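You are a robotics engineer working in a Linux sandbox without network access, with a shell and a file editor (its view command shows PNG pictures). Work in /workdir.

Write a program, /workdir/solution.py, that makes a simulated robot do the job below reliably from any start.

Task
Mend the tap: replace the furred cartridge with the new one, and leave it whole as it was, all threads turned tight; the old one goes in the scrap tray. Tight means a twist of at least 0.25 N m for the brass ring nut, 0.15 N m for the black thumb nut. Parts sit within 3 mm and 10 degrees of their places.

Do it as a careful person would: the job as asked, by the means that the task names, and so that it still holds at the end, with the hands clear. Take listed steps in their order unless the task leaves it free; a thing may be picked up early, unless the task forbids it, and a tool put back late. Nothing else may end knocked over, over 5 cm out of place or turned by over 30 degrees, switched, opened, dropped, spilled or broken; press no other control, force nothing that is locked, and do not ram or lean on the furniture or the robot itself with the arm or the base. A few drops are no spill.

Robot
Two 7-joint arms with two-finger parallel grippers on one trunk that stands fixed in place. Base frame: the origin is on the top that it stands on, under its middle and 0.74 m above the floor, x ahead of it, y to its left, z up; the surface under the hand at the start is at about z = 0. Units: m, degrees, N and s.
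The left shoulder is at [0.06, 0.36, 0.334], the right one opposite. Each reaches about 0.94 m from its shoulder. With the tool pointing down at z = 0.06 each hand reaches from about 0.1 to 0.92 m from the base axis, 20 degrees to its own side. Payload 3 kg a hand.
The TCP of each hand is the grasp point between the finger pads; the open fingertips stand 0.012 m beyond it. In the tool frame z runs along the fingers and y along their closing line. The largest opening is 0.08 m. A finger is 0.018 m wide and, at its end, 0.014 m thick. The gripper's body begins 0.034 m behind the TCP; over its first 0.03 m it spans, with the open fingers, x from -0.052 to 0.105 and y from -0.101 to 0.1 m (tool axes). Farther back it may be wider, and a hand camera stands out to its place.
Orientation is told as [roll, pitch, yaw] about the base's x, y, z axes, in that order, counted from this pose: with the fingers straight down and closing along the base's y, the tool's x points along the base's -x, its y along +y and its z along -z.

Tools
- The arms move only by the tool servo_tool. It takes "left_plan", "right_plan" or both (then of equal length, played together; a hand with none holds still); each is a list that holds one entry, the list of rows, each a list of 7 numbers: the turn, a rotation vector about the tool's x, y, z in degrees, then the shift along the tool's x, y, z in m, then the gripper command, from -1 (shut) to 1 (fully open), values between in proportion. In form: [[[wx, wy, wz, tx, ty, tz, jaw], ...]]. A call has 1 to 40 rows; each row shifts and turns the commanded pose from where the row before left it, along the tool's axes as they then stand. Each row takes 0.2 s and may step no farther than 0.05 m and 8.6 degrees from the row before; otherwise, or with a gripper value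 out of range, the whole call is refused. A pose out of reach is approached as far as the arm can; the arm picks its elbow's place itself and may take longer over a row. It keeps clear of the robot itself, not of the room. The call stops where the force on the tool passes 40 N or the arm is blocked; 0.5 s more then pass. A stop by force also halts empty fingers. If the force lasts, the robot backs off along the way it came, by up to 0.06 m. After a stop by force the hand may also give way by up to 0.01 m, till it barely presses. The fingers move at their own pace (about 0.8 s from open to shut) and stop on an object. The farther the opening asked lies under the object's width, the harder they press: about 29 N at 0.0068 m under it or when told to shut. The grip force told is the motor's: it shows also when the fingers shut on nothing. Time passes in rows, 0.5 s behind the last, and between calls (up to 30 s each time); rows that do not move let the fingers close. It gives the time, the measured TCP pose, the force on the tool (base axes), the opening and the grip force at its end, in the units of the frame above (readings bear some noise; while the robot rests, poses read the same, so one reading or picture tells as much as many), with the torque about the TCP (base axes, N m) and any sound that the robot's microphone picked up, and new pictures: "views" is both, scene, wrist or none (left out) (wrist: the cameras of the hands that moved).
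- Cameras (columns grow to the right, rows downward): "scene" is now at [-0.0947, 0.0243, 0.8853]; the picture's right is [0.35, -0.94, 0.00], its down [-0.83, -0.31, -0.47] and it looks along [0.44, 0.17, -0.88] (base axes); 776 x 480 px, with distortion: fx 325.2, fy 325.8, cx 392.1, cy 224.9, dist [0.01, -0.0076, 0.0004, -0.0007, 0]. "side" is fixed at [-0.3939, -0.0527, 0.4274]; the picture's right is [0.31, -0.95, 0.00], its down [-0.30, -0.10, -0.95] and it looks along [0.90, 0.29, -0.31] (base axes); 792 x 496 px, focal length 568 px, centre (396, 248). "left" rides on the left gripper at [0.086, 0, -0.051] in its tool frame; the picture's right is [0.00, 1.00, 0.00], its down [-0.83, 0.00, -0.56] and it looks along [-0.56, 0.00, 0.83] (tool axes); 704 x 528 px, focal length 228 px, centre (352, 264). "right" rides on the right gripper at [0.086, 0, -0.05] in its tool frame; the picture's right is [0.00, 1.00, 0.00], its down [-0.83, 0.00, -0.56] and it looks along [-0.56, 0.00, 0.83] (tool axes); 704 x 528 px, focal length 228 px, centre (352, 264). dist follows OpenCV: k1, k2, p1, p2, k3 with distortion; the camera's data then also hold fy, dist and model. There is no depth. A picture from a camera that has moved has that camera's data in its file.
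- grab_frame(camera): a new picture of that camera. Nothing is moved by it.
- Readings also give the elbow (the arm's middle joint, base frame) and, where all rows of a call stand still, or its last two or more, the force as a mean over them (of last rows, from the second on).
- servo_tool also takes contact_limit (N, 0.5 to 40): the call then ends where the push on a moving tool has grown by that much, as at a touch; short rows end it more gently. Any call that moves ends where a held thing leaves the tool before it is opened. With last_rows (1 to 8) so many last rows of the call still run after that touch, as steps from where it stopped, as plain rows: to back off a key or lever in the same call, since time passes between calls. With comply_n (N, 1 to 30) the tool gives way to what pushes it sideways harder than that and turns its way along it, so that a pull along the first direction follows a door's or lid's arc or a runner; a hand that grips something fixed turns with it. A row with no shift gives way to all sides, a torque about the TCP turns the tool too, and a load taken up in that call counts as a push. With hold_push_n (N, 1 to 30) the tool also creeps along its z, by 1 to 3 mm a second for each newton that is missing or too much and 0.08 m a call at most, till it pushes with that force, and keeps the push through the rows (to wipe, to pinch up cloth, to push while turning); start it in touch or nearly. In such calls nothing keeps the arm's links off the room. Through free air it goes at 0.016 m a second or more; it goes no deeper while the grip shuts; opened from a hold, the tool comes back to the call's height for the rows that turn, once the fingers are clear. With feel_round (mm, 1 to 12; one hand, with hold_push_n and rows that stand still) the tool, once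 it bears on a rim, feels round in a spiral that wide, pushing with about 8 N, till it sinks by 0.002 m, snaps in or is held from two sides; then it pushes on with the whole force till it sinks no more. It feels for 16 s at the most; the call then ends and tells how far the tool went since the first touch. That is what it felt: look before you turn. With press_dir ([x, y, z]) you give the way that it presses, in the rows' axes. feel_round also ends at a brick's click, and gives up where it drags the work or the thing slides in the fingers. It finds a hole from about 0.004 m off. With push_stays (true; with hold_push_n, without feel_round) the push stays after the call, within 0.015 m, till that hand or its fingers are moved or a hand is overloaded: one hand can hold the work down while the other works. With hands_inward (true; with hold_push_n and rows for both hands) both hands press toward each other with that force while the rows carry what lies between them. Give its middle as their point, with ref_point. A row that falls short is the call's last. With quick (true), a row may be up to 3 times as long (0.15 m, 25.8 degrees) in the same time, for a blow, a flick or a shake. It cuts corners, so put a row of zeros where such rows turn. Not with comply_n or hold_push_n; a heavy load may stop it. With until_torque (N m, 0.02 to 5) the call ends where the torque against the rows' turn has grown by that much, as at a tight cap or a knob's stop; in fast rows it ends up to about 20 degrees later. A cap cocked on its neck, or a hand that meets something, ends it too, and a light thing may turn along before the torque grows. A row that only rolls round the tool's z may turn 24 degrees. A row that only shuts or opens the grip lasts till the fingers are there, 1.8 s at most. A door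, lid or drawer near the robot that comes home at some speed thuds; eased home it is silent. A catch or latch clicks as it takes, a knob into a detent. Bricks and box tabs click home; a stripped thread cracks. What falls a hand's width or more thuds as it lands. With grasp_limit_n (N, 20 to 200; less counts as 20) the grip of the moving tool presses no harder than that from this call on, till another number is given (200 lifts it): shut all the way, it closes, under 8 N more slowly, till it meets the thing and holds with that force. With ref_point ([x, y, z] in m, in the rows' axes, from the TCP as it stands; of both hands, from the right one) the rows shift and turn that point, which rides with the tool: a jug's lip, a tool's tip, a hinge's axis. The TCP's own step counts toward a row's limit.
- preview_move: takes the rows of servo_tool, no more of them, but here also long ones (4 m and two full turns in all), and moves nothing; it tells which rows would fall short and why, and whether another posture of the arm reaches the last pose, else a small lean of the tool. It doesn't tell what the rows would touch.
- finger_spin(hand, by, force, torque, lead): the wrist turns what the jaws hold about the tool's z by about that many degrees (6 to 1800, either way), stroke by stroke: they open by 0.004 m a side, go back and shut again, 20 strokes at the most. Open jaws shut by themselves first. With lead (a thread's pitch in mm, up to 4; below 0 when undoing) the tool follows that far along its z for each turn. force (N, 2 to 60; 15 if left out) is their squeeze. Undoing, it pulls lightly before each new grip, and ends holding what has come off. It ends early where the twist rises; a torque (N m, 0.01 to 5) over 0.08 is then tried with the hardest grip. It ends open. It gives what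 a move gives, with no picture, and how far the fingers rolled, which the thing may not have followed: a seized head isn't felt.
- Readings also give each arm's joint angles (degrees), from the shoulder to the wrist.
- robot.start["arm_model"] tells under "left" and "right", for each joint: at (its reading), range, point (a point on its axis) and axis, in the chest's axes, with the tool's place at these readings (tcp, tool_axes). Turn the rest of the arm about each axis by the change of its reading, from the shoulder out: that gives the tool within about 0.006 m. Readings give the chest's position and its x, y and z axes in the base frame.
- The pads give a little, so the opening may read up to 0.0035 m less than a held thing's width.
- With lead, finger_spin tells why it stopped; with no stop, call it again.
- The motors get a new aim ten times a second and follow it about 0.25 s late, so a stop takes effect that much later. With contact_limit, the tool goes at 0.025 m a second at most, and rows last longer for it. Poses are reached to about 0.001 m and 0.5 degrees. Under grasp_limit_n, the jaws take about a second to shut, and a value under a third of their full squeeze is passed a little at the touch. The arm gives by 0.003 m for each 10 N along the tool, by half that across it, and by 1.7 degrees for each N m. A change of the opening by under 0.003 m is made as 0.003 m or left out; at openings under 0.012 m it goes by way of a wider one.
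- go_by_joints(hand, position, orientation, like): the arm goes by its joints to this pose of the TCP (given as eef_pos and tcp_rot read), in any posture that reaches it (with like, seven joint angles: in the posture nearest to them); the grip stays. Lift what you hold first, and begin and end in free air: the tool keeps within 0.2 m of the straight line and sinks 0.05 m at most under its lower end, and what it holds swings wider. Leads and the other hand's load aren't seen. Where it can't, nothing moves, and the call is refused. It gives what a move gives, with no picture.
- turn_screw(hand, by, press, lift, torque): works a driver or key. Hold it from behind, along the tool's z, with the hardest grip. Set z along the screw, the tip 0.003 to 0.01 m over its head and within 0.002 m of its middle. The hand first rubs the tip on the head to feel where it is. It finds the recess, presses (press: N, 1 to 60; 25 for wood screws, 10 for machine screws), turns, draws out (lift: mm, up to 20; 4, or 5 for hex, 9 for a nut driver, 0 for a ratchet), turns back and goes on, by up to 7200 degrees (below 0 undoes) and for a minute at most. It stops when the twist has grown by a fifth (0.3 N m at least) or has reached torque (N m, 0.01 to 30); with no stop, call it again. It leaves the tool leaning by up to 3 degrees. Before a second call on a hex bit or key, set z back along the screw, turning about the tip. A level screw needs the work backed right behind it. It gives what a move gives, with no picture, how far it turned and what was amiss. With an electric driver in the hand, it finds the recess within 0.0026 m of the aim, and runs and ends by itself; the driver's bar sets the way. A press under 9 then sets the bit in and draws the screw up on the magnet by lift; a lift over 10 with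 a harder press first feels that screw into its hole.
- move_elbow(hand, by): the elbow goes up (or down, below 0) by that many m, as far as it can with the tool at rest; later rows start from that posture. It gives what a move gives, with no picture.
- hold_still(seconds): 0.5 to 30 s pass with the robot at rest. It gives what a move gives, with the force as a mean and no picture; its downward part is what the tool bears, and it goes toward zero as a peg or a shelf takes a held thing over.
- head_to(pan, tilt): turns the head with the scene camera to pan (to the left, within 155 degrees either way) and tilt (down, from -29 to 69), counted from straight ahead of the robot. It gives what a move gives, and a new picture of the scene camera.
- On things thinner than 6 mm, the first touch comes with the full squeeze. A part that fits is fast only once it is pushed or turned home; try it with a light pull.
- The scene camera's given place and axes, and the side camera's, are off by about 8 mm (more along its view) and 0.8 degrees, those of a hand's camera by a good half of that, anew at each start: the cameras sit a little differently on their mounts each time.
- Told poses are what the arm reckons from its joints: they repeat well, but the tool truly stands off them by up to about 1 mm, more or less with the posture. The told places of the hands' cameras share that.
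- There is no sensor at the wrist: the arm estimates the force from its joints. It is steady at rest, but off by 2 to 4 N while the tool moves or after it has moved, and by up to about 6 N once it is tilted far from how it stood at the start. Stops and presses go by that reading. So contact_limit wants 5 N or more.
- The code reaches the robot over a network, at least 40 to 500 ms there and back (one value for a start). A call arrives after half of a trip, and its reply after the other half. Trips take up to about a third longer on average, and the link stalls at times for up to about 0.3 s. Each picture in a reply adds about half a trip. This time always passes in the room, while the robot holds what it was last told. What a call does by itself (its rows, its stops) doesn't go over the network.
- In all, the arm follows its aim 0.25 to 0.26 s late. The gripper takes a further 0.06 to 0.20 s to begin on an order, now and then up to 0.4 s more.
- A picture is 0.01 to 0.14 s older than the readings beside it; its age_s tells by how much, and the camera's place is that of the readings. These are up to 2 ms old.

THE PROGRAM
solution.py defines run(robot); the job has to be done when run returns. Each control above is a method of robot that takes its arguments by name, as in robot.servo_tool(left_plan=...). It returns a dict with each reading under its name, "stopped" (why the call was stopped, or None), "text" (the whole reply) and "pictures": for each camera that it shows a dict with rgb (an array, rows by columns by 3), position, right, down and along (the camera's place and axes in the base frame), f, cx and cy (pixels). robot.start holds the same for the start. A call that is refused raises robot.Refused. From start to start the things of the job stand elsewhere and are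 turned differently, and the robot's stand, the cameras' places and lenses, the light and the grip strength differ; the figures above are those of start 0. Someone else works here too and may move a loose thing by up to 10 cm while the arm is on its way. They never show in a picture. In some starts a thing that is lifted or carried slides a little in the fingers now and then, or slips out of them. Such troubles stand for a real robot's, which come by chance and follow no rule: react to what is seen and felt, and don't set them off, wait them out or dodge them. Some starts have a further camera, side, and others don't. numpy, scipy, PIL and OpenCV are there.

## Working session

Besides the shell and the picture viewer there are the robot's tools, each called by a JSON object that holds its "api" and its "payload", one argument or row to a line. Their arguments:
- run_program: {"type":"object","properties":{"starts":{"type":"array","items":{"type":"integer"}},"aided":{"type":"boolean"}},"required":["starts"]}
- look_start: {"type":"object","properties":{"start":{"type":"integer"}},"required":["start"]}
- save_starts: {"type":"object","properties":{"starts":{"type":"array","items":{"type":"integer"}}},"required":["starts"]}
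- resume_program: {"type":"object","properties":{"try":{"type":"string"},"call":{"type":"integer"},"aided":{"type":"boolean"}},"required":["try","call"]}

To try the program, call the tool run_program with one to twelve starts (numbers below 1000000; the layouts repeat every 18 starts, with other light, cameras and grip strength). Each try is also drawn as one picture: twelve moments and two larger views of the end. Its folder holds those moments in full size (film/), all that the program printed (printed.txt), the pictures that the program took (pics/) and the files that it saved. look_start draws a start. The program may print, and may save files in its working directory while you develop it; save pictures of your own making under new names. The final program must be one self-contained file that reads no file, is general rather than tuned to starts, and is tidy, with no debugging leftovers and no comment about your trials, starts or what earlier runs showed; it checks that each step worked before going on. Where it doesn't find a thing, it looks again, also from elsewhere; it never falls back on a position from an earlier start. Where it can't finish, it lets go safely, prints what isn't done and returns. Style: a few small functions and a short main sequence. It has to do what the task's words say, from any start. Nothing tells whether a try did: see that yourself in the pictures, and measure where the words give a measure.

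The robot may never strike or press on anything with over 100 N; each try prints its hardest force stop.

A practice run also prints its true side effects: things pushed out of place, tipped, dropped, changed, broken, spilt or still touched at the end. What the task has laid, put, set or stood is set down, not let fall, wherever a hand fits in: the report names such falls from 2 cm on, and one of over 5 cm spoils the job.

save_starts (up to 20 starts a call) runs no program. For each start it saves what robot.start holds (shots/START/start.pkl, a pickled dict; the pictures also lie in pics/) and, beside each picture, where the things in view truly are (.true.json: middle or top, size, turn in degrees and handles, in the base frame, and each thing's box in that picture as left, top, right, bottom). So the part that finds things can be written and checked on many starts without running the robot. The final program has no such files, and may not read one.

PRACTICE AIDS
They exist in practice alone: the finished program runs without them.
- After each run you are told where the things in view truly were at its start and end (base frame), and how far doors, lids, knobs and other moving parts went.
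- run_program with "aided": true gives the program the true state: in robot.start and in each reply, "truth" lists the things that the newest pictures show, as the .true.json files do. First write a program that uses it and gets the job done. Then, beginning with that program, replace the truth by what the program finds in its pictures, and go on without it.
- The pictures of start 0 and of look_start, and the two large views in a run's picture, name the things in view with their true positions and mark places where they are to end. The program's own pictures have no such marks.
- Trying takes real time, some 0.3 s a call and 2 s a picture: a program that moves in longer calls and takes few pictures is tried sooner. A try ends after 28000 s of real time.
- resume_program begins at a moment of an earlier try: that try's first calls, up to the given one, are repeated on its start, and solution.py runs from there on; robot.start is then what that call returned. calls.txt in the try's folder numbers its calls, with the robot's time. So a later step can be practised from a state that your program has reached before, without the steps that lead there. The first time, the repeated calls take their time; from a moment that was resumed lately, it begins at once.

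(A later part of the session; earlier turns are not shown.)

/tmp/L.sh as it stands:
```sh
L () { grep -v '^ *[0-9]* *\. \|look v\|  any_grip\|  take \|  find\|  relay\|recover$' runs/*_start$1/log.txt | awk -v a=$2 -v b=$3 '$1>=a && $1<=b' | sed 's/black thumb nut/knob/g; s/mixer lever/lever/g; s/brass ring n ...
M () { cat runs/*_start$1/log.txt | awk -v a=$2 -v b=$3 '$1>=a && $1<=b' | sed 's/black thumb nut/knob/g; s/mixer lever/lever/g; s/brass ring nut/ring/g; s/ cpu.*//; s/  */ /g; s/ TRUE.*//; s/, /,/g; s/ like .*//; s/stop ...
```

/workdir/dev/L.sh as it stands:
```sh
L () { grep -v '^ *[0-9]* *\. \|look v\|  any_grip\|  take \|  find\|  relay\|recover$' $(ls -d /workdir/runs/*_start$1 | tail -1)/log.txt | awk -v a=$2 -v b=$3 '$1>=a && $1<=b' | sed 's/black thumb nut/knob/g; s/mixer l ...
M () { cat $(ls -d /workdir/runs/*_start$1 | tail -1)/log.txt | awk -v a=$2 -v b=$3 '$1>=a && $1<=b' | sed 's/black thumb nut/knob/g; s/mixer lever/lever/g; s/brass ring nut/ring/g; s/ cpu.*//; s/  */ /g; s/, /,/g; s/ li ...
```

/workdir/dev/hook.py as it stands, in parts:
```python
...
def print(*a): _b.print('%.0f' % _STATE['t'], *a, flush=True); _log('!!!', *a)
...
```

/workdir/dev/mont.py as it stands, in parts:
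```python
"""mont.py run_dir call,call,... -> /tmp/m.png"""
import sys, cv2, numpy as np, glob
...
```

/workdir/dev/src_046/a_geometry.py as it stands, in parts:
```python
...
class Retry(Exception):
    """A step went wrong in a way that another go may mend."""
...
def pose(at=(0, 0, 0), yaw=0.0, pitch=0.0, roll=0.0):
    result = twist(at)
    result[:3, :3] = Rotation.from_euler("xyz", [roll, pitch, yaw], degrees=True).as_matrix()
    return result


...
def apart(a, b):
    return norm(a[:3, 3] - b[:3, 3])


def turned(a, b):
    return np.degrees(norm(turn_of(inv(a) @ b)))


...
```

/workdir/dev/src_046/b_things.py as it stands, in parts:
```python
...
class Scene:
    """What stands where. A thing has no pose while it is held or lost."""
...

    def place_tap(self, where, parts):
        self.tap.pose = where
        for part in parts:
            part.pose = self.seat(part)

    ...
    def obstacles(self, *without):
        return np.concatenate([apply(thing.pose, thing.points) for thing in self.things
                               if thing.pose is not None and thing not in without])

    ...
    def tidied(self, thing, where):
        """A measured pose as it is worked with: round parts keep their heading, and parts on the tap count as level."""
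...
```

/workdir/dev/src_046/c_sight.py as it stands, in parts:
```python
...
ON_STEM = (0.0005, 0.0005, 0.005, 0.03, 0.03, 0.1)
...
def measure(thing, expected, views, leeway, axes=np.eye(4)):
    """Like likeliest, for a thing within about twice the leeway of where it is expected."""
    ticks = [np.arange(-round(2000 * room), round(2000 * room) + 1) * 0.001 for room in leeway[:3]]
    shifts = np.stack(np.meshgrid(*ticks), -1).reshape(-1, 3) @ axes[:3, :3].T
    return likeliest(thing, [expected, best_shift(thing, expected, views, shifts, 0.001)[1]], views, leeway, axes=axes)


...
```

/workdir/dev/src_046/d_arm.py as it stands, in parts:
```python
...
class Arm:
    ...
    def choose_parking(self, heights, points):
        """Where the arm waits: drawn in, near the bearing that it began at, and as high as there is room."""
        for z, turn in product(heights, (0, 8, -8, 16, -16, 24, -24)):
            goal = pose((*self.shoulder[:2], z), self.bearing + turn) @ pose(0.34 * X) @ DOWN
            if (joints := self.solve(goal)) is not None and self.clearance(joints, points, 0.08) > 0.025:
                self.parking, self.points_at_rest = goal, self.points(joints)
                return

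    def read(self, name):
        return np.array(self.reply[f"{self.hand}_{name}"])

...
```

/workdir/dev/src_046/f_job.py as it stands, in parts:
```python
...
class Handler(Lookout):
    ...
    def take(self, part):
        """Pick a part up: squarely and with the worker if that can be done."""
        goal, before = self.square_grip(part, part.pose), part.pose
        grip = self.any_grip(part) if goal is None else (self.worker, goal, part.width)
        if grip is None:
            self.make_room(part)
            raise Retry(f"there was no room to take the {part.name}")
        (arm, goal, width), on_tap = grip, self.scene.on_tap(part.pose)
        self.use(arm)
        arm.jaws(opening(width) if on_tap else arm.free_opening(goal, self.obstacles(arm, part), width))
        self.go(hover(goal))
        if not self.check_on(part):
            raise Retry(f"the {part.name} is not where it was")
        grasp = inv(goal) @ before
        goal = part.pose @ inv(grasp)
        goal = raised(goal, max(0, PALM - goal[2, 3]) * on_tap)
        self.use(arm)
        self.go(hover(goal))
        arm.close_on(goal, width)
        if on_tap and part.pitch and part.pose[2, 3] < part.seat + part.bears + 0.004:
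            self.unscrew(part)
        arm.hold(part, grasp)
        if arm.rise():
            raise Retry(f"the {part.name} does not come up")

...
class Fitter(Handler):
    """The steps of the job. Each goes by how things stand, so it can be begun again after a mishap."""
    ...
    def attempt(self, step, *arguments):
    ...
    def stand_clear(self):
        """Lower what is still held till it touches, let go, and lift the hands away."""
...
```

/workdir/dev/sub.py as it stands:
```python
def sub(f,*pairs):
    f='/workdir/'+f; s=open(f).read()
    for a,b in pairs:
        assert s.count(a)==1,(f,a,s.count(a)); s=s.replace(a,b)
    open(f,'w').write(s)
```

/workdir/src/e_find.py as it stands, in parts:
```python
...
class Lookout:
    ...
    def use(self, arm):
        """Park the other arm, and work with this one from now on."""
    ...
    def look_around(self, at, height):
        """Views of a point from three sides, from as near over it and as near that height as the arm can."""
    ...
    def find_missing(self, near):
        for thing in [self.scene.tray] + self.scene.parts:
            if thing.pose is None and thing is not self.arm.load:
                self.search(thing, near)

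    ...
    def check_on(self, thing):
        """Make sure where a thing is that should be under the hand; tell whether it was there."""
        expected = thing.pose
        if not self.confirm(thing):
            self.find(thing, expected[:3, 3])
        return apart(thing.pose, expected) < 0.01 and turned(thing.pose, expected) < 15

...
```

{"api": "run_program", "payload": {
  "starts": [222,233,234,235,236,237,238,239,240,241,242,243]
}}

```text
start 222: the program ran to its end; ended at 971 s after 353 calls; force stops 0; side effects: none; picture: runs/047_start222/film.png
truly, at the start (base frame, m): cartridge middle [0.166, -0.071, 0.04], turned 124.0 degrees; mixer lever middle [0.34, -0.212, 0.139], turned -45.0 degrees; chrome cover middle [0.318, -0.191, 0.112], turned -45.0 degrees; black thumb nut middle [0.318, -0.191, 0.158], turned -45.0 degrees; mixer scrap top [0.495, -0.382, 0.004], turned -45.0 degrees; leaflet middle [0.582, -0.022, 0.133], turned -26.0 degrees; scrap tray middle [0.495, -0.382, 0.015], turned -45.0 degrees
truly, at the end (base frame, m): cartridge middle [0.317, -0.192, 0.117], turned -45.0 degrees; mixer lever middle [0.34, -0.213, 0.139], turned -45.0 degrees; chrome cover middle [0.318, -0.191, 0.112], turned -45.0 degrees; black thumb nut middle [0.318, -0.191, 0.158], turned 55.0 degrees; furred cartridge middle [0.496, -0.381, 0.044], turned -72.0 degrees; mixer scrap top [0.495, -0.382, 0.004], turned -45.0 degrees; leaflet middle [0.582, -0.022, 0.133], turned -26.0 degrees; scrap tray middle [0.495, -0.382, 0.015], turned -45.0 degrees
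Trying again: the new cartridge is not on its seat.
Trying again: the chrome cover is not on its seat.
The tap is mended.

start 233: the program ran to its end; ended at 1089 s after 391 calls; force stops 0; side effects: none; picture: runs/047_start233/film.png
truly, at the start (base frame, m): cartridge middle [0.559, 0.327, 0.04], turned 173.0 degrees; mixer lever middle [0.318, 0.19, 0.139], turned -135.0 degrees; chrome cover middle [0.339, 0.212, 0.112], turned -135.0 degrees; black thumb nut middle [0.339, 0.212, 0.158], turned -135.0 degrees; mixer scrap top [0.148, 0.035, 0.004], turned -135.0 degrees; leaflet middle [0.592, -0.053, 0.133], turned -134.0 degrees
truly, at the end (base frame, m): cartridge middle [0.339, 0.213, 0.117], turned -136.0 degrees; mixer lever middle [0.317, 0.19, 0.139], turned -136.0 degrees; chrome cover middle [0.339, 0.212, 0.112], turned -143.0 degrees; black thumb nut middle [0.339, 0.212, 0.158], turned -52.0 degrees; furred cartridge middle [0.147, 0.033, 0.044], turned 144.0 degrees; mixer scrap top [0.149, 0.035, 0.004], turned -135.0 degrees; scrap tray middle [0.149, 0.035, 0.015], turned -135.0 degrees; leaflet middle [0.592, -0.053, 0.133], turned -134.0 degrees
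Trying again: the new cartridge slipped.
Trying again: the chrome cover slipped.
Trying again: the fingers met something on the way down.
Trying again: the mixer lever is not where it was.
The tap is mended.

start 234: the program ran to its end; ended at 946 s after 301 calls; force stops 0; side effects: none; picture: runs/047_start234/film.png
truly, at the start (base frame, m): cartridge middle [0.409, 0.372, 0.04], turned 160.0 degrees; mixer lever middle [0.353, 0.226, 0.139], turned -135.0 degrees; chrome cover middle [0.375, 0.247, 0.112], turned -135.0 degrees; black thumb nut middle [0.375, 0.247, 0.158], turned -135.0 degrees; mixer scrap top [0.184, 0.071, 0.004], turned -135.0 degrees; leaflet middle [0.581, 0.045, 0.133], turned -122.0 degrees
truly, at the end (base frame, m): cartridge middle [0.374, 0.248, 0.117], turned -135.0 degrees; mixer lever middle [0.353, 0.226, 0.139], turned -135.0 degrees; chrome cover middle [0.375, 0.247, 0.112], turned -139.0 degrees; black thumb nut middle [0.375, 0.247, 0.158], turned -56.0 degrees; furred cartridge middle [0.185, 0.07, 0.044], turned -180.0 degrees; mixer scrap top [0.184, 0.071, 0.004], turned -135.0 degrees; leaflet middle [0.581, 0.045, 0.133], turned -122.0 degrees; scrap tray middle [0.184, 0.071, 0.015], turned -135.0 degrees
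The tap is mended.

start 235: the program ran to its end; ended at 1092 s after 357 calls; force stops 0; side effects: none; picture: runs/047_start235/film.png
truly, at the start (base frame, m): cartridge middle [0.424, 0.401, 0.04], turned 69.0 degrees; mixer lever middle [0.353, 0.226, 0.139], turned -135.0 degrees; chrome cover middle [0.375, 0.247, 0.112], turned -135.0 degrees; black thumb nut middle [0.375, 0.247, 0.158], turned -135.0 degrees; mixer scrap top [0.184, 0.071, 0.004], turned -135.0 degrees; leaflet middle [0.588, 0.072, 0.133], turned -152.0 degrees
truly, at the end (base frame, m): cartridge middle [0.374, 0.248, 0.117], turned -135.0 degrees; mixer lever middle [0.353, 0.226, 0.139], turned -135.0 degrees; chrome cover middle [0.375, 0.247, 0.112], turned 153.0 degrees; black thumb nut middle [0.375, 0.247, 0.158], turned -72.0 degrees; furred cartridge middle [0.184, 0.069, 0.044], turned 180.0 degrees; mixer scrap top [0.184, 0.071, 0.004], turned -135.0 degrees; leaflet middle [0.588, 0.072, 0.133], turned -152.0 degrees; scrap tray middle [0.184, 0.071, 0.015], turned -135.0 degrees
Trying again: the chrome cover slipped.
Trying again: the mixer lever slipped.
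The tap is mended.

start 236: the program ran to its end; ended at 1066 s after 323 calls; force stops 0; side effects: none; picture: runs/047_start236/film.png
truly, at the start (base frame, m): cartridge middle [0.474, 0.271, 0.04], turned 94.0 degrees; mixer lever middle [0.353, 0.226, 0.139], turned -135.0 degrees; chrome cover middle [0.375, 0.247, 0.112], turned -135.0 degrees; black thumb nut middle [0.375, 0.247, 0.158], turned -135.0 degrees; mixer scrap top [0.184, 0.071, 0.004], turned -135.0 degrees; leaflet middle [0.607, -0.009, 0.133], turned -132.0 degrees
truly, at the end (base frame, m): cartridge middle [0.374, 0.248, 0.117], turned -135.0 degrees; mixer lever middle [0.353, 0.226, 0.139], turned -135.0 degrees; chrome cover middle [0.375, 0.247, 0.112], turned -135.0 degrees; black thumb nut middle [0.375, 0.247, 0.158], turned -41.0 degrees; furred cartridge middle [0.183, 0.071, 0.044], turned -180.0 degrees; mixer scrap top [0.184, 0.071, 0.004], turned -135.0 degrees; scrap tray middle [0.184, 0.071, 0.015], turned -135.0 degrees; leaflet middle [0.607, -0.009, 0.133], turned -132.0 degrees
Trying again: the black thumb nut slipped.
The tap is mended.

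start 237: the program ran to its end; ended at 962 s after 335 calls; force stops 0; side effects: none; picture: runs/047_start237/film.png
truly, at the start (base frame, m): cartridge middle [0.423, -0.129, 0.04], turned -19.0 degrees; mixer lever middle [0.34, -0.212, 0.139], turned -45.0 degrees; chrome cover middle [0.318, -0.191, 0.112], turned -45.0 degrees; black thumb nut middle [0.318, -0.191, 0.158], turned -45.0 degrees; mixer scrap top [0.495, -0.382, 0.004], turned -45.0 degrees; leaflet middle [0.632, -0.051, 0.133], turned -52.0 degrees
truly, at the end (base frame, m): cartridge middle [0.317, -0.192, 0.117], turned -45.0 degrees; mixer lever middle [0.34, -0.213, 0.139], turned -45.0 degrees; chrome cover middle [0.318, -0.191, 0.112], turned -45.0 degrees; black thumb nut middle [0.318, -0.191, 0.158], turned 53.0 degrees; furred cartridge middle [0.495, -0.381, 0.044], turned -90.0 degrees; mixer scrap top [0.495, -0.382, 0.004], turned -45.0 degrees; scrap tray middle [0.495, -0.382, 0.015], turned -45.0 degrees; leaflet middle [0.632, -0.051, 0.133], turned -52.0 degrees
Trying again: the jaws did not get what they were to take.
Trying again: the brass ring nut is not where it was.
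The tap is mended.

start 238: the program ran to its end; ended at 975 s after 332 calls; force stops 0; side effects: none; picture: runs/047_start238/film.png
truly, at the start (base frame, m): cartridge middle [0.353, 0.143, 0.04], turned 32.0 degrees; mixer lever middle [0.353, 0.226, 0.139], turned -135.0 degrees; chrome cover middle [0.375, 0.247, 0.112], turned -135.0 degrees; black thumb nut middle [0.375, 0.247, 0.158], turned -135.0 degrees; mixer scrap top [0.184, 0.071, 0.004], turned -135.0 degrees; leaflet middle [0.616, 0.125, 0.133], turned -128.0 degrees
truly, at the end (base frame, m): cartridge middle [0.374, 0.248, 0.117], turned -135.0 degrees; mixer lever middle [0.353, 0.225, 0.139], turned -135.0 degrees; chrome cover middle [0.375, 0.247, 0.112], turned -135.0 degrees; black thumb nut middle [0.375, 0.247, 0.158], turned -57.0 degrees; furred cartridge middle [0.185, 0.07, 0.044], turned -180.0 degrees; mixer scrap top [0.184, 0.071, 0.004], turned -135.0 degrees; leaflet middle [0.616, 0.125, 0.133], turned -128.0 degrees; scrap tray middle [0.184, 0.071, 0.015], turned -135.0 degrees
Trying again: the chrome cover is not on its seat.
The tap is mended.

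start 239: the program ran to its end; ended at 994 s after 348 calls; force stops 0; side effects: none; picture: runs/047_start239/film.png
truly, at the start (base frame, m): cartridge middle [0.202, 0.253, 0.04], turned -47.0 degrees; mixer lever middle [0.353, 0.226, 0.139], turned -135.0 degrees; chrome cover middle [0.375, 0.247, 0.112], turned -135.0 degrees; black thumb nut middle [0.375, 0.247, 0.158], turned -135.0 degrees; mixer scrap top [0.184, 0.071, 0.004], turned -135.0 degrees; leaflet middle [0.637, 0.13, 0.133], turned -148.0 degrees
truly, at the end (base frame, m): cartridge middle [0.374, 0.248, 0.117], turned -136.0 degrees; mixer lever middle [0.353, 0.226, 0.139], turned -136.0 degrees; chrome cover middle [0.375, 0.247, 0.112], turned -136.0 degrees; black thumb nut middle [0.375, 0.247, 0.158], turned -56.0 degrees; furred cartridge middle [0.183, 0.07, 0.044], turned 180.0 degrees; mixer scrap top [0.184, 0.071, 0.004], turned -135.0 degrees; leaflet middle [0.637, 0.13, 0.133], turned -148.0 degrees; scrap tray middle [0.184, 0.071, 0.015], turned -135.0 degrees
Trying again: the brass ring nut slipped.
Trying again: the brass ring nut slipped.
The tap is mended.

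start 240: the program ran to its end; ended at 988 s after 349 calls; force stops 0; side effects: none; picture: runs/047_start240/film.png
truly, at the start (base frame, m): cartridge middle [0.166, -0.071, 0.04], turned 124.0 degrees; mixer lever middle [0.34, -0.212, 0.139], turned -45.0 degrees; chrome cover middle [0.318, -0.191, 0.112], turned -45.0 degrees; black thumb nut middle [0.318, -0.191, 0.158], turned -45.0 degrees; mixer scrap top [0.495, -0.382, 0.004], turned -45.0 degrees; leaflet middle [0.582, -0.022, 0.133], turned -26.0 degrees; scrap tray middle [0.495, -0.382, 0.015], turned -45.0 degrees
truly, at the end (base frame, m): cartridge middle [0.317, -0.192, 0.117], turned -46.0 degrees; mixer lever middle [0.34, -0.213, 0.139], turned -46.0 degrees; chrome cover middle [0.318, -0.191, 0.112], turned -45.0 degrees; black thumb nut middle [0.318, -0.191, 0.158], turned 74.0 degrees; furred cartridge middle [0.496, -0.381, 0.044], turned -90.0 degrees; mixer scrap top [0.495, -0.382, 0.004], turned -45.0 degrees; leaflet middle [0.582, -0.022, 0.133], turned -26.0 degrees; scrap tray middle [0.495, -0.382, 0.015], turned -45.0 degrees
Trying again: the jaws did not get what they were to take.
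Trying again: the brass ring nut is not where it was.
The tap is mended.

start 241: the program ran to its end; ended at 956 s after 328 calls; force stops 0; side effects: none; picture: runs/047_start241/film.png
truly, at the start (base frame, m): cartridge middle [0.304, 0.49, 0.04], turned 7.0 degrees; mixer lever middle [0.353, 0.226, 0.139], turned -135.0 degrees; chrome cover middle [0.375, 0.247, 0.112], turned -135.0 degrees; black thumb nut middle [0.375, 0.247, 0.158], turned -135.0 degrees; mixer scrap top [0.184, 0.071, 0.004], turned -135.0 degrees; leaflet middle [0.558, 0.044, 0.133], turned -153.0 degrees
truly, at the end (base frame, m): cartridge middle [0.374, 0.248, 0.117], turned -134.0 degrees; mixer lever middle [0.353, 0.225, 0.139], turned -134.0 degrees; chrome cover middle [0.375, 0.247, 0.112], turned -134.0 degrees; black thumb nut middle [0.375, 0.247, 0.158], turned -44.0 degrees; furred cartridge middle [0.184, 0.069, 0.044], turned 180.0 degrees; mixer scrap top [0.184, 0.071, 0.004], turned -135.0 degrees; leaflet middle [0.558, 0.044, 0.133], turned -153.0 degrees; scrap tray middle [0.184, 0.071, 0.015], turned -135.0 degrees
The tap is mended.

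start 242: the program ran to its end; ended at 954 s after 335 calls; force stops 0; side effects: none; picture: runs/047_start242/film.png
truly, at the start (base frame, m): cartridge middle [0.265, -0.092, 0.04], turned 12.0 degrees; mixer lever middle [0.34, -0.212, 0.139], turned -45.0 degrees; chrome cover middle [0.318, -0.191, 0.112], turned -45.0 degrees; black thumb nut middle [0.318, -0.191, 0.158], turned -45.0 degrees; mixer scrap top [0.495, -0.382, 0.004], turned -45.0 degrees; leaflet middle [0.581, -0.022, 0.133], turned -30.0 degrees; scrap tray middle [0.495, -0.382, 0.015], turned -45.0 degrees
truly, at the end (base frame, m): cartridge middle [0.317, -0.192, 0.117], turned -46.0 degrees; mixer lever middle [0.34, -0.213, 0.139], turned -46.0 degrees; chrome cover middle [0.318, -0.191, 0.112], turned -45.0 degrees; black thumb nut middle [0.318, -0.191, 0.158], turned 72.0 degrees; furred cartridge middle [0.496, -0.382, 0.044], turned -90.0 degrees; mixer scrap top [0.495, -0.382, 0.004], turned -45.0 degrees; leaflet middle [0.581, -0.022, 0.133], turned -30.0 degrees; scrap tray middle [0.495, -0.382, 0.015], turned -45.0 degrees
The tap is mended.

start 243: the program ran to its end; ended at 1048 s after 352 calls; force stops 0; side effects: none; picture: runs/047_start243/film.png
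truly, at the start (base frame, m): cartridge middle [0.47, 0.339, 0.04], turned 40.0 degrees; mixer lever middle [0.353, 0.226, 0.139], turned -135.0 degrees; chrome cover middle [0.375, 0.247, 0.112], turned -135.0 degrees; black thumb nut middle [0.375, 0.247, 0.158], turned -135.0 degrees; mixer scrap top [0.184, 0.071, 0.004], turned -135.0 degrees; leaflet middle [0.494, -0.022, 0.133], turned -128.0 degrees; scrap tray middle [0.184, 0.071, 0.015], turned -135.0 degrees
truly, at the end (base frame, m): cartridge middle [0.374, 0.248, 0.117], turned -136.0 degrees; mixer lever middle [0.353, 0.226, 0.139], turned -136.0 degrees; chrome cover middle [0.375, 0.247, 0.112], turned -135.0 degrees; black thumb nut middle [0.375, 0.247, 0.158], turned -122.0 degrees; furred cartridge middle [0.183, 0.07, 0.044], turned -180.0 degrees; mixer scrap top [0.184, 0.071, 0.004], turned -135.0 degrees; leaflet middle [0.494, -0.022, 0.133], turned -128.0 degrees; scrap tray middle [0.184, 0.071, 0.015], turned -135.0 degrees
Trying again: the jaws did not get what they were to take.
Trying again: the black thumb nut is not where it was.
The tap is mended.
```

View /workdir/runs/047_start222/film.png

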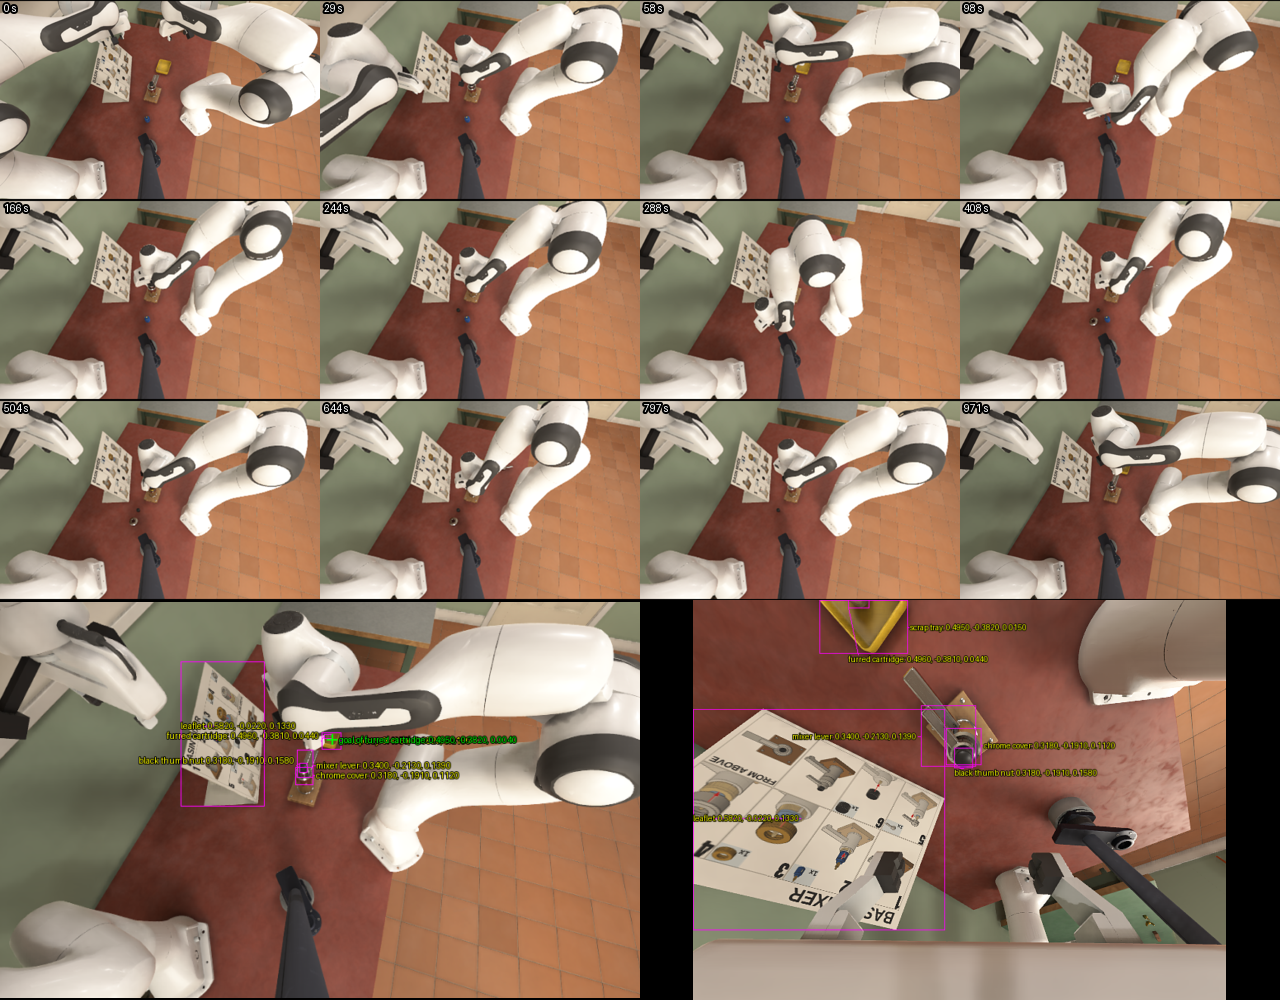

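```bash
cd /workdir && cp solution.py dev/solution_047.py && cp -r src dev/src_047 && cat dev/grabs.py && python dev/grabs.py runs/047_start222 520 900; echo; python dev/grabs.py runs/047_start238 700 900; cat dev/hook.py; ls dev
```

```text
import glob,json,sys,numpy as np
d=sys.argv[1]; t0,t1=map(float,sys.argv[2:4])
grabs=[l.split() for l in open(d+'/calls.txt') if 'grab_frame' in l]
pics=[p for p in sorted(glob.glob(d+'/pics/*.png')) if '/000_' not in p]
C=np.eye(4); C[:3]=np.transpose([(0,1,0),(-.829,0,-.559),(-.559,0,.829),(.086,0,-.05)]); o=[]
for g,p in zip(grabs,pics):
    j=json.load(open(p[:-3]+'json')); T=np.eye(4); T[:3]=np.transpose([j[k] for k in ('right','down','along','position')]); T=T@np.linalg.inv(C)
    if t0<=float(g[1])<=t1: o.append('%s@%d(%d %d %d)'%(g[0],float(g[1]),*T[:3,3]*1000))
print(d[-3:],' '.join(o))
222 179@521(318 -190 200) 184@528(317 -190 200) 190@538(316 -189 202) 198@555(316 -190 201) 202@560(456 -645 109) 209@575(316 -190 200) 243@712(318 -190 201) 246@716(195 15 117) 258@736(317 -190 200) 269@757(319 -189 201) 274@764(317 -189 201) 283@777(316 -189 201) 294@797(317 -189 202) 297@800(407 -517 105) 305@816(317 -190 201) 311@828(317 -190 201) 315@833(255 -45 105) 325@849(317 -189 201)

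238 222@706(375 247 199) 225@711(529 480 116) 235@730(375 247 200) 247@752(374 248 200) 252@758(375 247 200) 262@773(375 247 200) 273@793(374 247 201) 276@797(417 509 103) 284@812(374 246 200) 292@829(373 246 199) 295@833(509 380 104) 301@846(374 247 199)


# ---- development log (not part of the final program)
import json as _json, sys as _sys, time as _time, pickle as _pickle, builtins as _b
_LOG = open('log.txt', 'w'); _STATE = {'n': 0, 'truth': {}, 'depth': 0, 't': 0}
_NAMES = {'cartridge': 'new cartridge', 'mixer scrap': 'scrap tray'}
def _log(*a): _b.print('%5.0f' % _STATE['t'], ' ' * _STATE['depth'], *a, file=_LOG, flush=True)
def print(*a): _b.print('%.0f' % _STATE['t'], *a, flush=True); _log('!!!', *a)
def _fmt(v):
    if isinstance(v, Thing): return v.name + ('' if v.pose is None else '@' + _fmt(v.pose))
    if isinstance(v, Arm): return v.hand
    if isinstance(v, np.ndarray) and v.shape == (4, 4):
        t = tilt(v); t = 180 - t if t > 90 and _STATE.get('tool') else t
        return '(%.1f %.1f %.1f y%.0f t%.0f)' % (*v[:3, 3] * 1000, heading(v[:3, 0]), t)
    if isinstance(v, np.ndarray) and v.shape == (3,): return str((v * 1000).round().astype(int).tolist())
    if isinstance(v, (list, tuple)): return '[%s]' % ' '.join(map(_fmt, v)) if len(v) < 4 else '[%d]' % len(v)
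    if isinstance(v, float): return '%.4g' % v
    return type(v).__name__ if isinstance(v, View) else getattr(v, '__name__', str(v))
def _truth(thing):
    t = _STATE['truth'].get(getattr(thing, 'name', None))
    return '' if not t else 'TRUE %s z%s y%s t%s' % (t.get('centre') or t.get('top'), t.get('foot_top_z'), t.get('yaw'), t.get('tilt'))
def _trace(cls, name):
    f = getattr(cls, name)
    def g(self, *a, **k):
        if name not in ('confirm', 'recognise', 'check_grasp'): _log(name, *map(_fmt, a))
        _STATE['depth'] += 1; c = _time.process_time()
        try: r = f(self, *a, **k)
        finally: _STATE['depth'] -= 1
        if name in ('confirm', 'recognise', 'any_grip', 'meeting', 'calibrate', 'placing'):
            _log('=', name, _fmt(a[0]) if a else _fmt(self.arm.mount), '' if name == 'confirm' else _fmt(r), 'share %.2f' % _STATE.get('share', 0), _truth(a[0]) if a else '', 'cpu %.1f' % (_time.process_time() - c))
        return r
    g.__name__ = name; setattr(cls, name, g)
for _n in 'survey calibrate search inspect confirm recognise take put relay drag make_room find any_grip meeting hand_over recover take_off scrap fit_on insert unscrew tighten'.split(): _trace(Fitter, _n)
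_likeliest = likeliest
def likeliest(*a, **k):
    r = _likeliest(*a, **k); _STATE['share'], _STATE['fit'] = r[1], r[0]; return r
_grasp = Fitter.check_grasp
def _check(self):
    e = self.arm.pose @ self.arm.grasp
    try: _grasp(self)
    finally: _log('= grasp', (inv(self.arm.pose)[:3, :3] @ (_STATE['fit'] - e)[:3, 3] * 1000).round(1), 'tilt %.1f turn %.1f share %.2f' % (tilt(inv(e) @ _STATE['fit']), turned(e, _STATE['fit']), _STATE['share']), _fmt(e), _truth(self.arm.load))
Fitter.check_grasp = _check
_is_bare = Fitter.is_bare
def _bare(self, at, radius):
    r = _is_bare(self, at, radius); _log('= bare', r, _fmt(at)); return r
Fitter.is_bare = _bare
_call = Arm.call
def _logged(self, tool, **o):
    try: return _call(self, tool, **o)
    finally:
        r = self.reply; _STATE['t'] = r['t']; _STATE['tool'] = True
        heard = [l for l in r['text'].split('\n') if l.startswith(('heard', 'fingers rolled'))]
        kind = 'elbow' if tool == 'move_elbow' else 'joints' if tool == 'go_by_joints' else 'spin' if tool == 'finger_spin' else 'feel' if 'feel_round' in o else 'creep' if 'contact_limit' in o else 'rows'
        _log('.', self.hand[0], kind, _fmt(self.pose), 'gap %.1f' % (1000 * self.gap), 'F', r[self.hand + '_contact_force'], 'q', self.read('joint angles').round().astype(int).tolist(), ('like %s' % np.round(o['like']).astype(int).tolist()) if 'like' in o else '', (r['stopped'] or '')[:90], heard or '')
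        _STATE['tool'] = False
Arm.call = _logged
_look = Fitter.look
def _looked(self):
    grab = self.robot.grab_frame; got = {}
    class R:
        def grab_frame(_, **k): got.update(grab(**k)); return got
    robot, self.robot = self.robot, R()
    try: view = _look(self)
    finally: self.robot = robot
    pic = got['pictures'][self.arm.hand]; _STATE['n'] += 1; name = 'v%03d' % _STATE['n']
    _STATE['truth'].update({_NAMES.get(t['name'], t['name']): t for t in got.get('truth', [])})
    cv2.imwrite(name + '.png', pic['rgb'][:, :, ::-1])
    _json.dump({**{k: np.asarray(v).tolist() for k, v in pic.items() if k != 'rgb'}, 'tool': self.arm.pose.tolist(), 'gap': self.arm.gap, 'truth': got.get('truth', []), 'mount': self.arm.mount.tolist(), 'hand': self.arm.hand,
                'scene': [None if t.pose is None else t.pose.tolist() for t in self.scene.things], 'load': self.arm.load and self.arm.load.name, 'grasp': self.arm.grasp.tolist() if self.arm.load else None}, open(name + '.json', 'w'))
    _log('look', name); return view
Fitter.look = _looked
L.sh
bench.py
collect.py
covertest.py
drop.py
droptest.py
e1.py
e10.py
e11.py
e2.py
e3.py
e4.py
e5.py
e6.py
e7.py
e8.py
e9.py
fake.py
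flip.py
geo.py
grabs.py
hook.py
hough.py
hough2.py
knobhead.py
lib.py
m1.py
m2.py
mc.py
mont.py
ov.py
plan.py
probe.py
reach.py
ring1.py
ring2.py
ringhead.py
ringtest.py
sbench.py
show.py
sim.py
solution_047.py
solution_final_a.py
spins.py
spots.py
src_043
src_045
src_046
src_047
sub.py
tap222.py
torquetest.py
tray211.py
traytest.py
v.py
```

```bash
cd /workdir && cat > dev/zoom.py <<'EOF'
"""zoom.py run:call ... -> /tmp/m.png (tap region magnified)"""
import sys, cv2, numpy as np, glob
ims=[]
for a in sys.argv[1:]:
    d,ids=a.split(':'); d='runs/'+d
    grabs=[l.split()[0] for l in open(d+'/calls.txt') if 'grab_frame' in l or 'head_to' in l]
    pics=[p for p in sorted(glob.glob(d+'/pics/*.png')) if '/000_' not in p]
    for i in ids.split(','):
        im=cv2.imread(pics[grabs.index(i)])
        im=cv2.resize(im[170:370,252:452],None,fx=2,fy=2,interpolation=cv2.INTER_CUBIC)
        cv2.putText(im,d[-3:]+':'+i,(5,20),0,0.7,(255,255,255),2); ims.append(im)
while len(ims)%4: ims.append(ims[0]*0)
cv2.imwrite('/tmp/m.png',np.vstack([np.hstack(ims[k:k+4]) for k in range(0,len(ims),4)]))
EOF
python dev/zoom.py 047_start222:179,184,198,269,283 047_start238:247,252,273
```

```text
(no output)
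```

View /tmp/m.png

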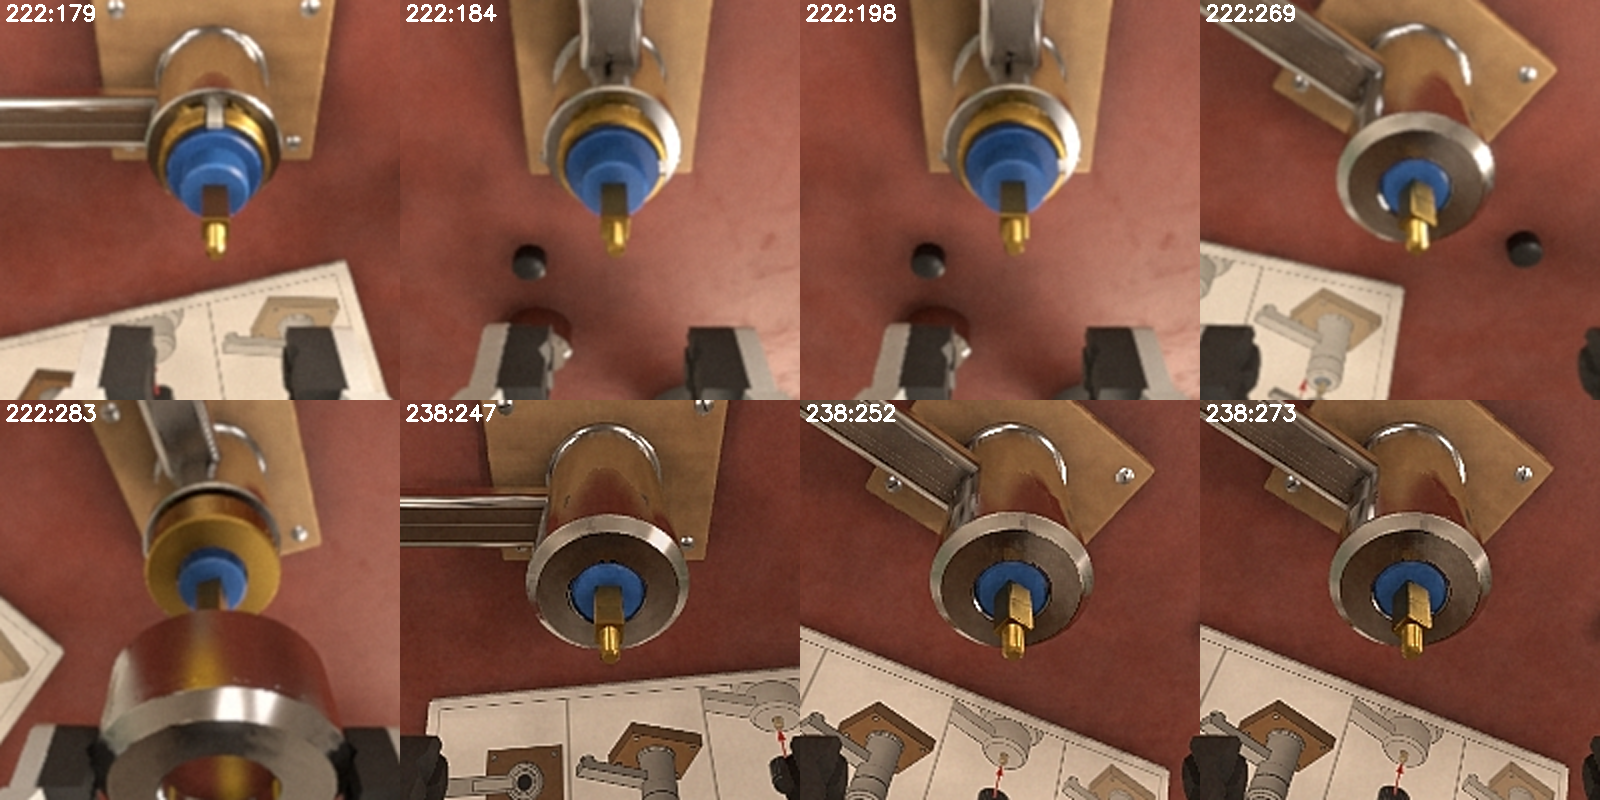

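```bash
cd /workdir && cat > /tmp/e.py <<'EOF'
exec(open('/workdir/dev/sub.py').read())
sub('src/f_job.py',
('''        self.check_on(part)
        if apart(part.pose, seat) > 0.004 or part.pose[2, 3] > part.seat + 0.002 or turned(part.pose, seat) > 8:
            raise Retry(f"the {part.name} is not on its seat")
''','''        self.check_seat(part)

    def check_seat(self, part):
        """One picture tells a height only roughly, so in doubt the part is measured from all sides."""
        scene = self.scene
        if self.check_on(part) and not scene.is_seated(part):
            views = self.look_around(part.pose[:3, 3], 0.21)
            part.pose = scene.tidied(part, measure(part, part.pose, views, ON_STEM)[0])
        if not scene.is_seated(part):
            raise Retry(f"the {part.name} is not on its seat")
'''))
sub('src/b_things.py',
('''    def place_tap(self, where, parts):
''','''    def is_seated(self, part):
        seat = self.seat(part)
        return apart(part.pose, seat) < 0.004 and part.pose[2, 3] < part.seat + 0.002 and turned(part.pose, seat) < 8

    def place_tap(self, where, parts):
'''))
EOF
python /tmp/e.py
cat > dev/resume222.py <<'EOF'


def run(robot):
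    fitter = Fitter(robot); scene = fitter.scene
    scene.place_tap(pose((.318, -.191, 0), -45), [])
    fitter.worker = fitter.arms[1]
    fitter.use(fitter.worker)
    for arm in fitter.arms:
        arm.choose_parking((0.62, 0.56, 0.5), scene.obstacles())
    fitter.use(fitter.worker)
    fitter.find_missing(scene.tap.pose[:3, 3])
    seated = Scene.is_seated; asked = []
    def doubt(self, part):
        asked.append(part); print('seat', part.name, ((part.pose - self.seat(part))[:3, 3] * 1000).round(1), round(turned(part.pose, self.seat(part)), 1))
        return seated(self, part) and asked.count(part) > 1
    Scene.is_seated = doubt
    for step in [(fitter.scrap, scene.old)] + [(fitter.fit_on, p) for p in [scene.new, scene.ring, scene.cover, scene.lever, scene.knob]]:
        fitter.attempt(*step)
    fitter.stand_clear()
EOF
./build.sh dev/hook.py dev/resume222.py
```

```text
1630 solution.py
```

{"api": "resume_program", "payload": {
  "try": "046_start222",
  "call": 162
}}

```text
start 222: the program crashed; ended at 1015 s after 193 calls; force stops 1, the hardest at 43 N; side effects: none; picture: runs/048_start222/film.png
truly, at the start (base frame, m): cartridge middle [0.166, -0.071, 0.04], turned 124.0 degrees; mixer lever middle [0.34, -0.212, 0.139], turned -45.0 degrees; chrome cover middle [0.318, -0.191, 0.112], turned -45.0 degrees; black thumb nut middle [0.318, -0.191, 0.158], turned -45.0 degrees; mixer scrap top [0.495, -0.382, 0.004], turned -45.0 degrees; leaflet middle [0.582, -0.022, 0.133], turned -26.0 degrees; scrap tray middle [0.495, -0.382, 0.015], turned -45.0 degrees
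truly, at the end (base frame, m): cartridge middle [0.166, -0.071, 0.04], turned 124.0 degrees; mixer lever middle [0.395, -0.552, 0.011], turned -105.0 degrees; chrome cover middle [0.197, 0.015, 0.014], turned -18.0 degrees; black thumb nut middle [0.257, -0.046, 0.009], turned 88.0 degrees; furred cartridge middle [0.3, -0.243, 0.064], turned 37.0 degrees; mixer scrap top [0.495, -0.382, 0.004], turned -45.0 degrees; leaflet middle [0.582, -0.022, 0.133], turned -26.0 degrees; scrap tray middle [0.495, -0.382, 0.015], turned -45.0 degrees
Traceback (most recent call last):
  File "solution.py", line 1622, in run
    fitter.find_missing(scene.tap.pose[:3, 3])
    ~~~~~~~~~~~~~~~~~~~^^^^^^^^^^^^^^^^^^^^^^^
  File "solution.py", line 1017, in find_missing
    self.search(thing, near)
    ~~~~~~~~~~~^^^^^^^^^^^^^
  File "solution.py", line 1567, in g
    try: r = f(self, *a, **k)
             ~^^^^^^^^^^^^^^^
  File "solution.py", line 1080, in search
    if self.inspect(thing, lead[:3, 3]):
       ~~~~~~~~~~~~^^^^^^^^^^^^^^^^^^^^
  File "solution.py", line 1567, in g
    try: r = f(self, *a, **k)
             ~^^^^^^^^^^^^^^^
  File "solution.py", line 1065, in inspect
    views = self.look_around(at, at[2] + max(0.12, thing.high[2] + 0.07))
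  File "solution.py", line 962, in look_around
    self.go(goal)
    ~~~~~~~^^^^^^
  File "solution.py", line 930, in go
    self.arm.travel(goal, self.in_the_way())
    ~~~~~~~~~~~~~~~^^^^^^^^^^^^^^^^^^^^^^^^^
  File "solution.py", line 901, in travel
    self.settle(goal, 0.0015)
    ~~~~~~~~~~~^^^^^^^^^^^^^^
  File "solution.py", line 803, in settle
    raise Retry(f"the {self.hand} hand was stopped ({stopped})")
<run_path>.Retry: the right hand was stopped (stopped in row 1 (right hand): the force on the tool passed its limit at 43 N (the readings are from after the stop); the commanded pose is now the measured one)
```

```bash
cd /workdir && source dev/L.sh; L 222 0 2000 | cut -c1-130 | tail -50; tail -12 runs/048_start222/log.txt | cut -c1-220
```

```text
 517 calibrate
 525 = recognise leaflet (582.6 -24.9 -0.0 y-24 t0) share 0.27 
 536 = calibrate (-4.0 -6.1 -9.7 y-0 t1) None share 0.27 
 539 search scrap tray [317, -191, 0]
 549 inspect scrap tray [494, -382, 0]
 560 = recognise scrap tray (496.0 -380.2 0.0 y135 t0) share 0.48 
 560 search knob [317, -191, 0]
 572 inspect knob [257, -46, 0]
 586 = recognise knob None share 0.36 
 586 inspect knob [202, 27, 12]
 602 = recognise knob None share 0.25 
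 618 inspect knob [256, -38, 19]
 634 = recognise knob None share 0.38 
 634 inspect knob [328, -194, 173]
 650 = recognise knob None share 0.09 
 650 inspect knob [310, -184, 170]
 663 = recognise knob None share 0.09 
 676 inspect knob [263, -42, 7]
 692 = recognise knob None share 0.37 
 692 inspect knob [192, 12, 19]
 708 = recognise knob None share 0.25 
 724 inspect knob [257, -46, 0]
 738 = recognise knob None share 0.36 
 738 inspect knob [192, 4, 12]
 754 = recognise knob None share 0.25 
 754 inspect knob [217, 28, 12]
 769 = recognise knob None share 0.21 
 786 inspect knob [257, -46, 0]
 800 = recognise knob None share 0.35 
 800 inspect knob [190, 8, 12]
 816 = recognise knob None share 0.26 
 816 inspect knob [-222, -120, 12]
 858 = recognise knob None share 0.00 
 914 inspect knob [317, -191, 157]
 929 = recognise knob None share 0.09 
 929 inspect knob [534, -790, 7]
 944 = recognise knob None share 0.00 
 944 inspect knob [502, -852, 7]
 954 = recognise knob None share 0.00 
 975 inspect knob [254, -51, 19]
 991 = recognise knob None share 0.36 
 991 inspect knob [50, -13, 7]
 1008 = recognise knob None share 0.49 
 1008 inspect knob [293, -164, 30]
  999    . r joints (129.1 -13.3 126.9 y179 t0) gap 79.9 F [1.9, 2.1, -0.2] q [76, -7, 3, 165, 1, 22, 80] like [79, -7, 0, 165, 0, 22, 80]  
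  999    look v083
 1000    . r rows (129.6 -13.2 149.9 y179 t0) gap 79.9 F [-2.4, 2.5, -1.7] q [76, -12, 3, 164, 1, 27, 79]   
 1004    . r joints (129.7 -13.1 166.9 y-56 t0) gap 79.9 F [0.0, 1.0, -1.1] q [79, -15, -1, 164, 0, 31, -45] like [79, -15, 0, 164, 0, 31, -45]  
 1004    look v084
 1008    . r joints (129.9 -13.1 166.7 y69 t0) gap 79.9 F [-0.6, 2.7, 1.0] q [79, -15, -1, 164, 0, 31, -170] like [79, -15, 0, 164, 0, 31, -170]  
 1008    look v085
 1008    = recognise black thumb nut None share 0.49  cpu 2.9
 1008   inspect black thumb nut [293, -164, 30]
 1013    . r joints (295.3 -163.2 156.1 y30 t1) gap 79.7 F [-0.9, 6.1, 14.9] q [40, -22, -1, 173, -2, 29, -168] like [40, -21, 0, 173, 0, 28, -170]  
 1014    . r rows (294.3 -162.7 155.5 y30 t2) gap 79.2 F [1.1, 8.9, 28.1] q [40, -22, 0, 173, -3, 28, -167]   
 1015    . r rows (295.5 -163.5 155.4 y30 t2) gap 79.9 F [-0.2, 2.8, 2.0] q [40, -22, 0, 173, -4, 29, -166]  stopped in row 1 (right hand): the force on the tool passed its limit at 43 N (the reading 
```

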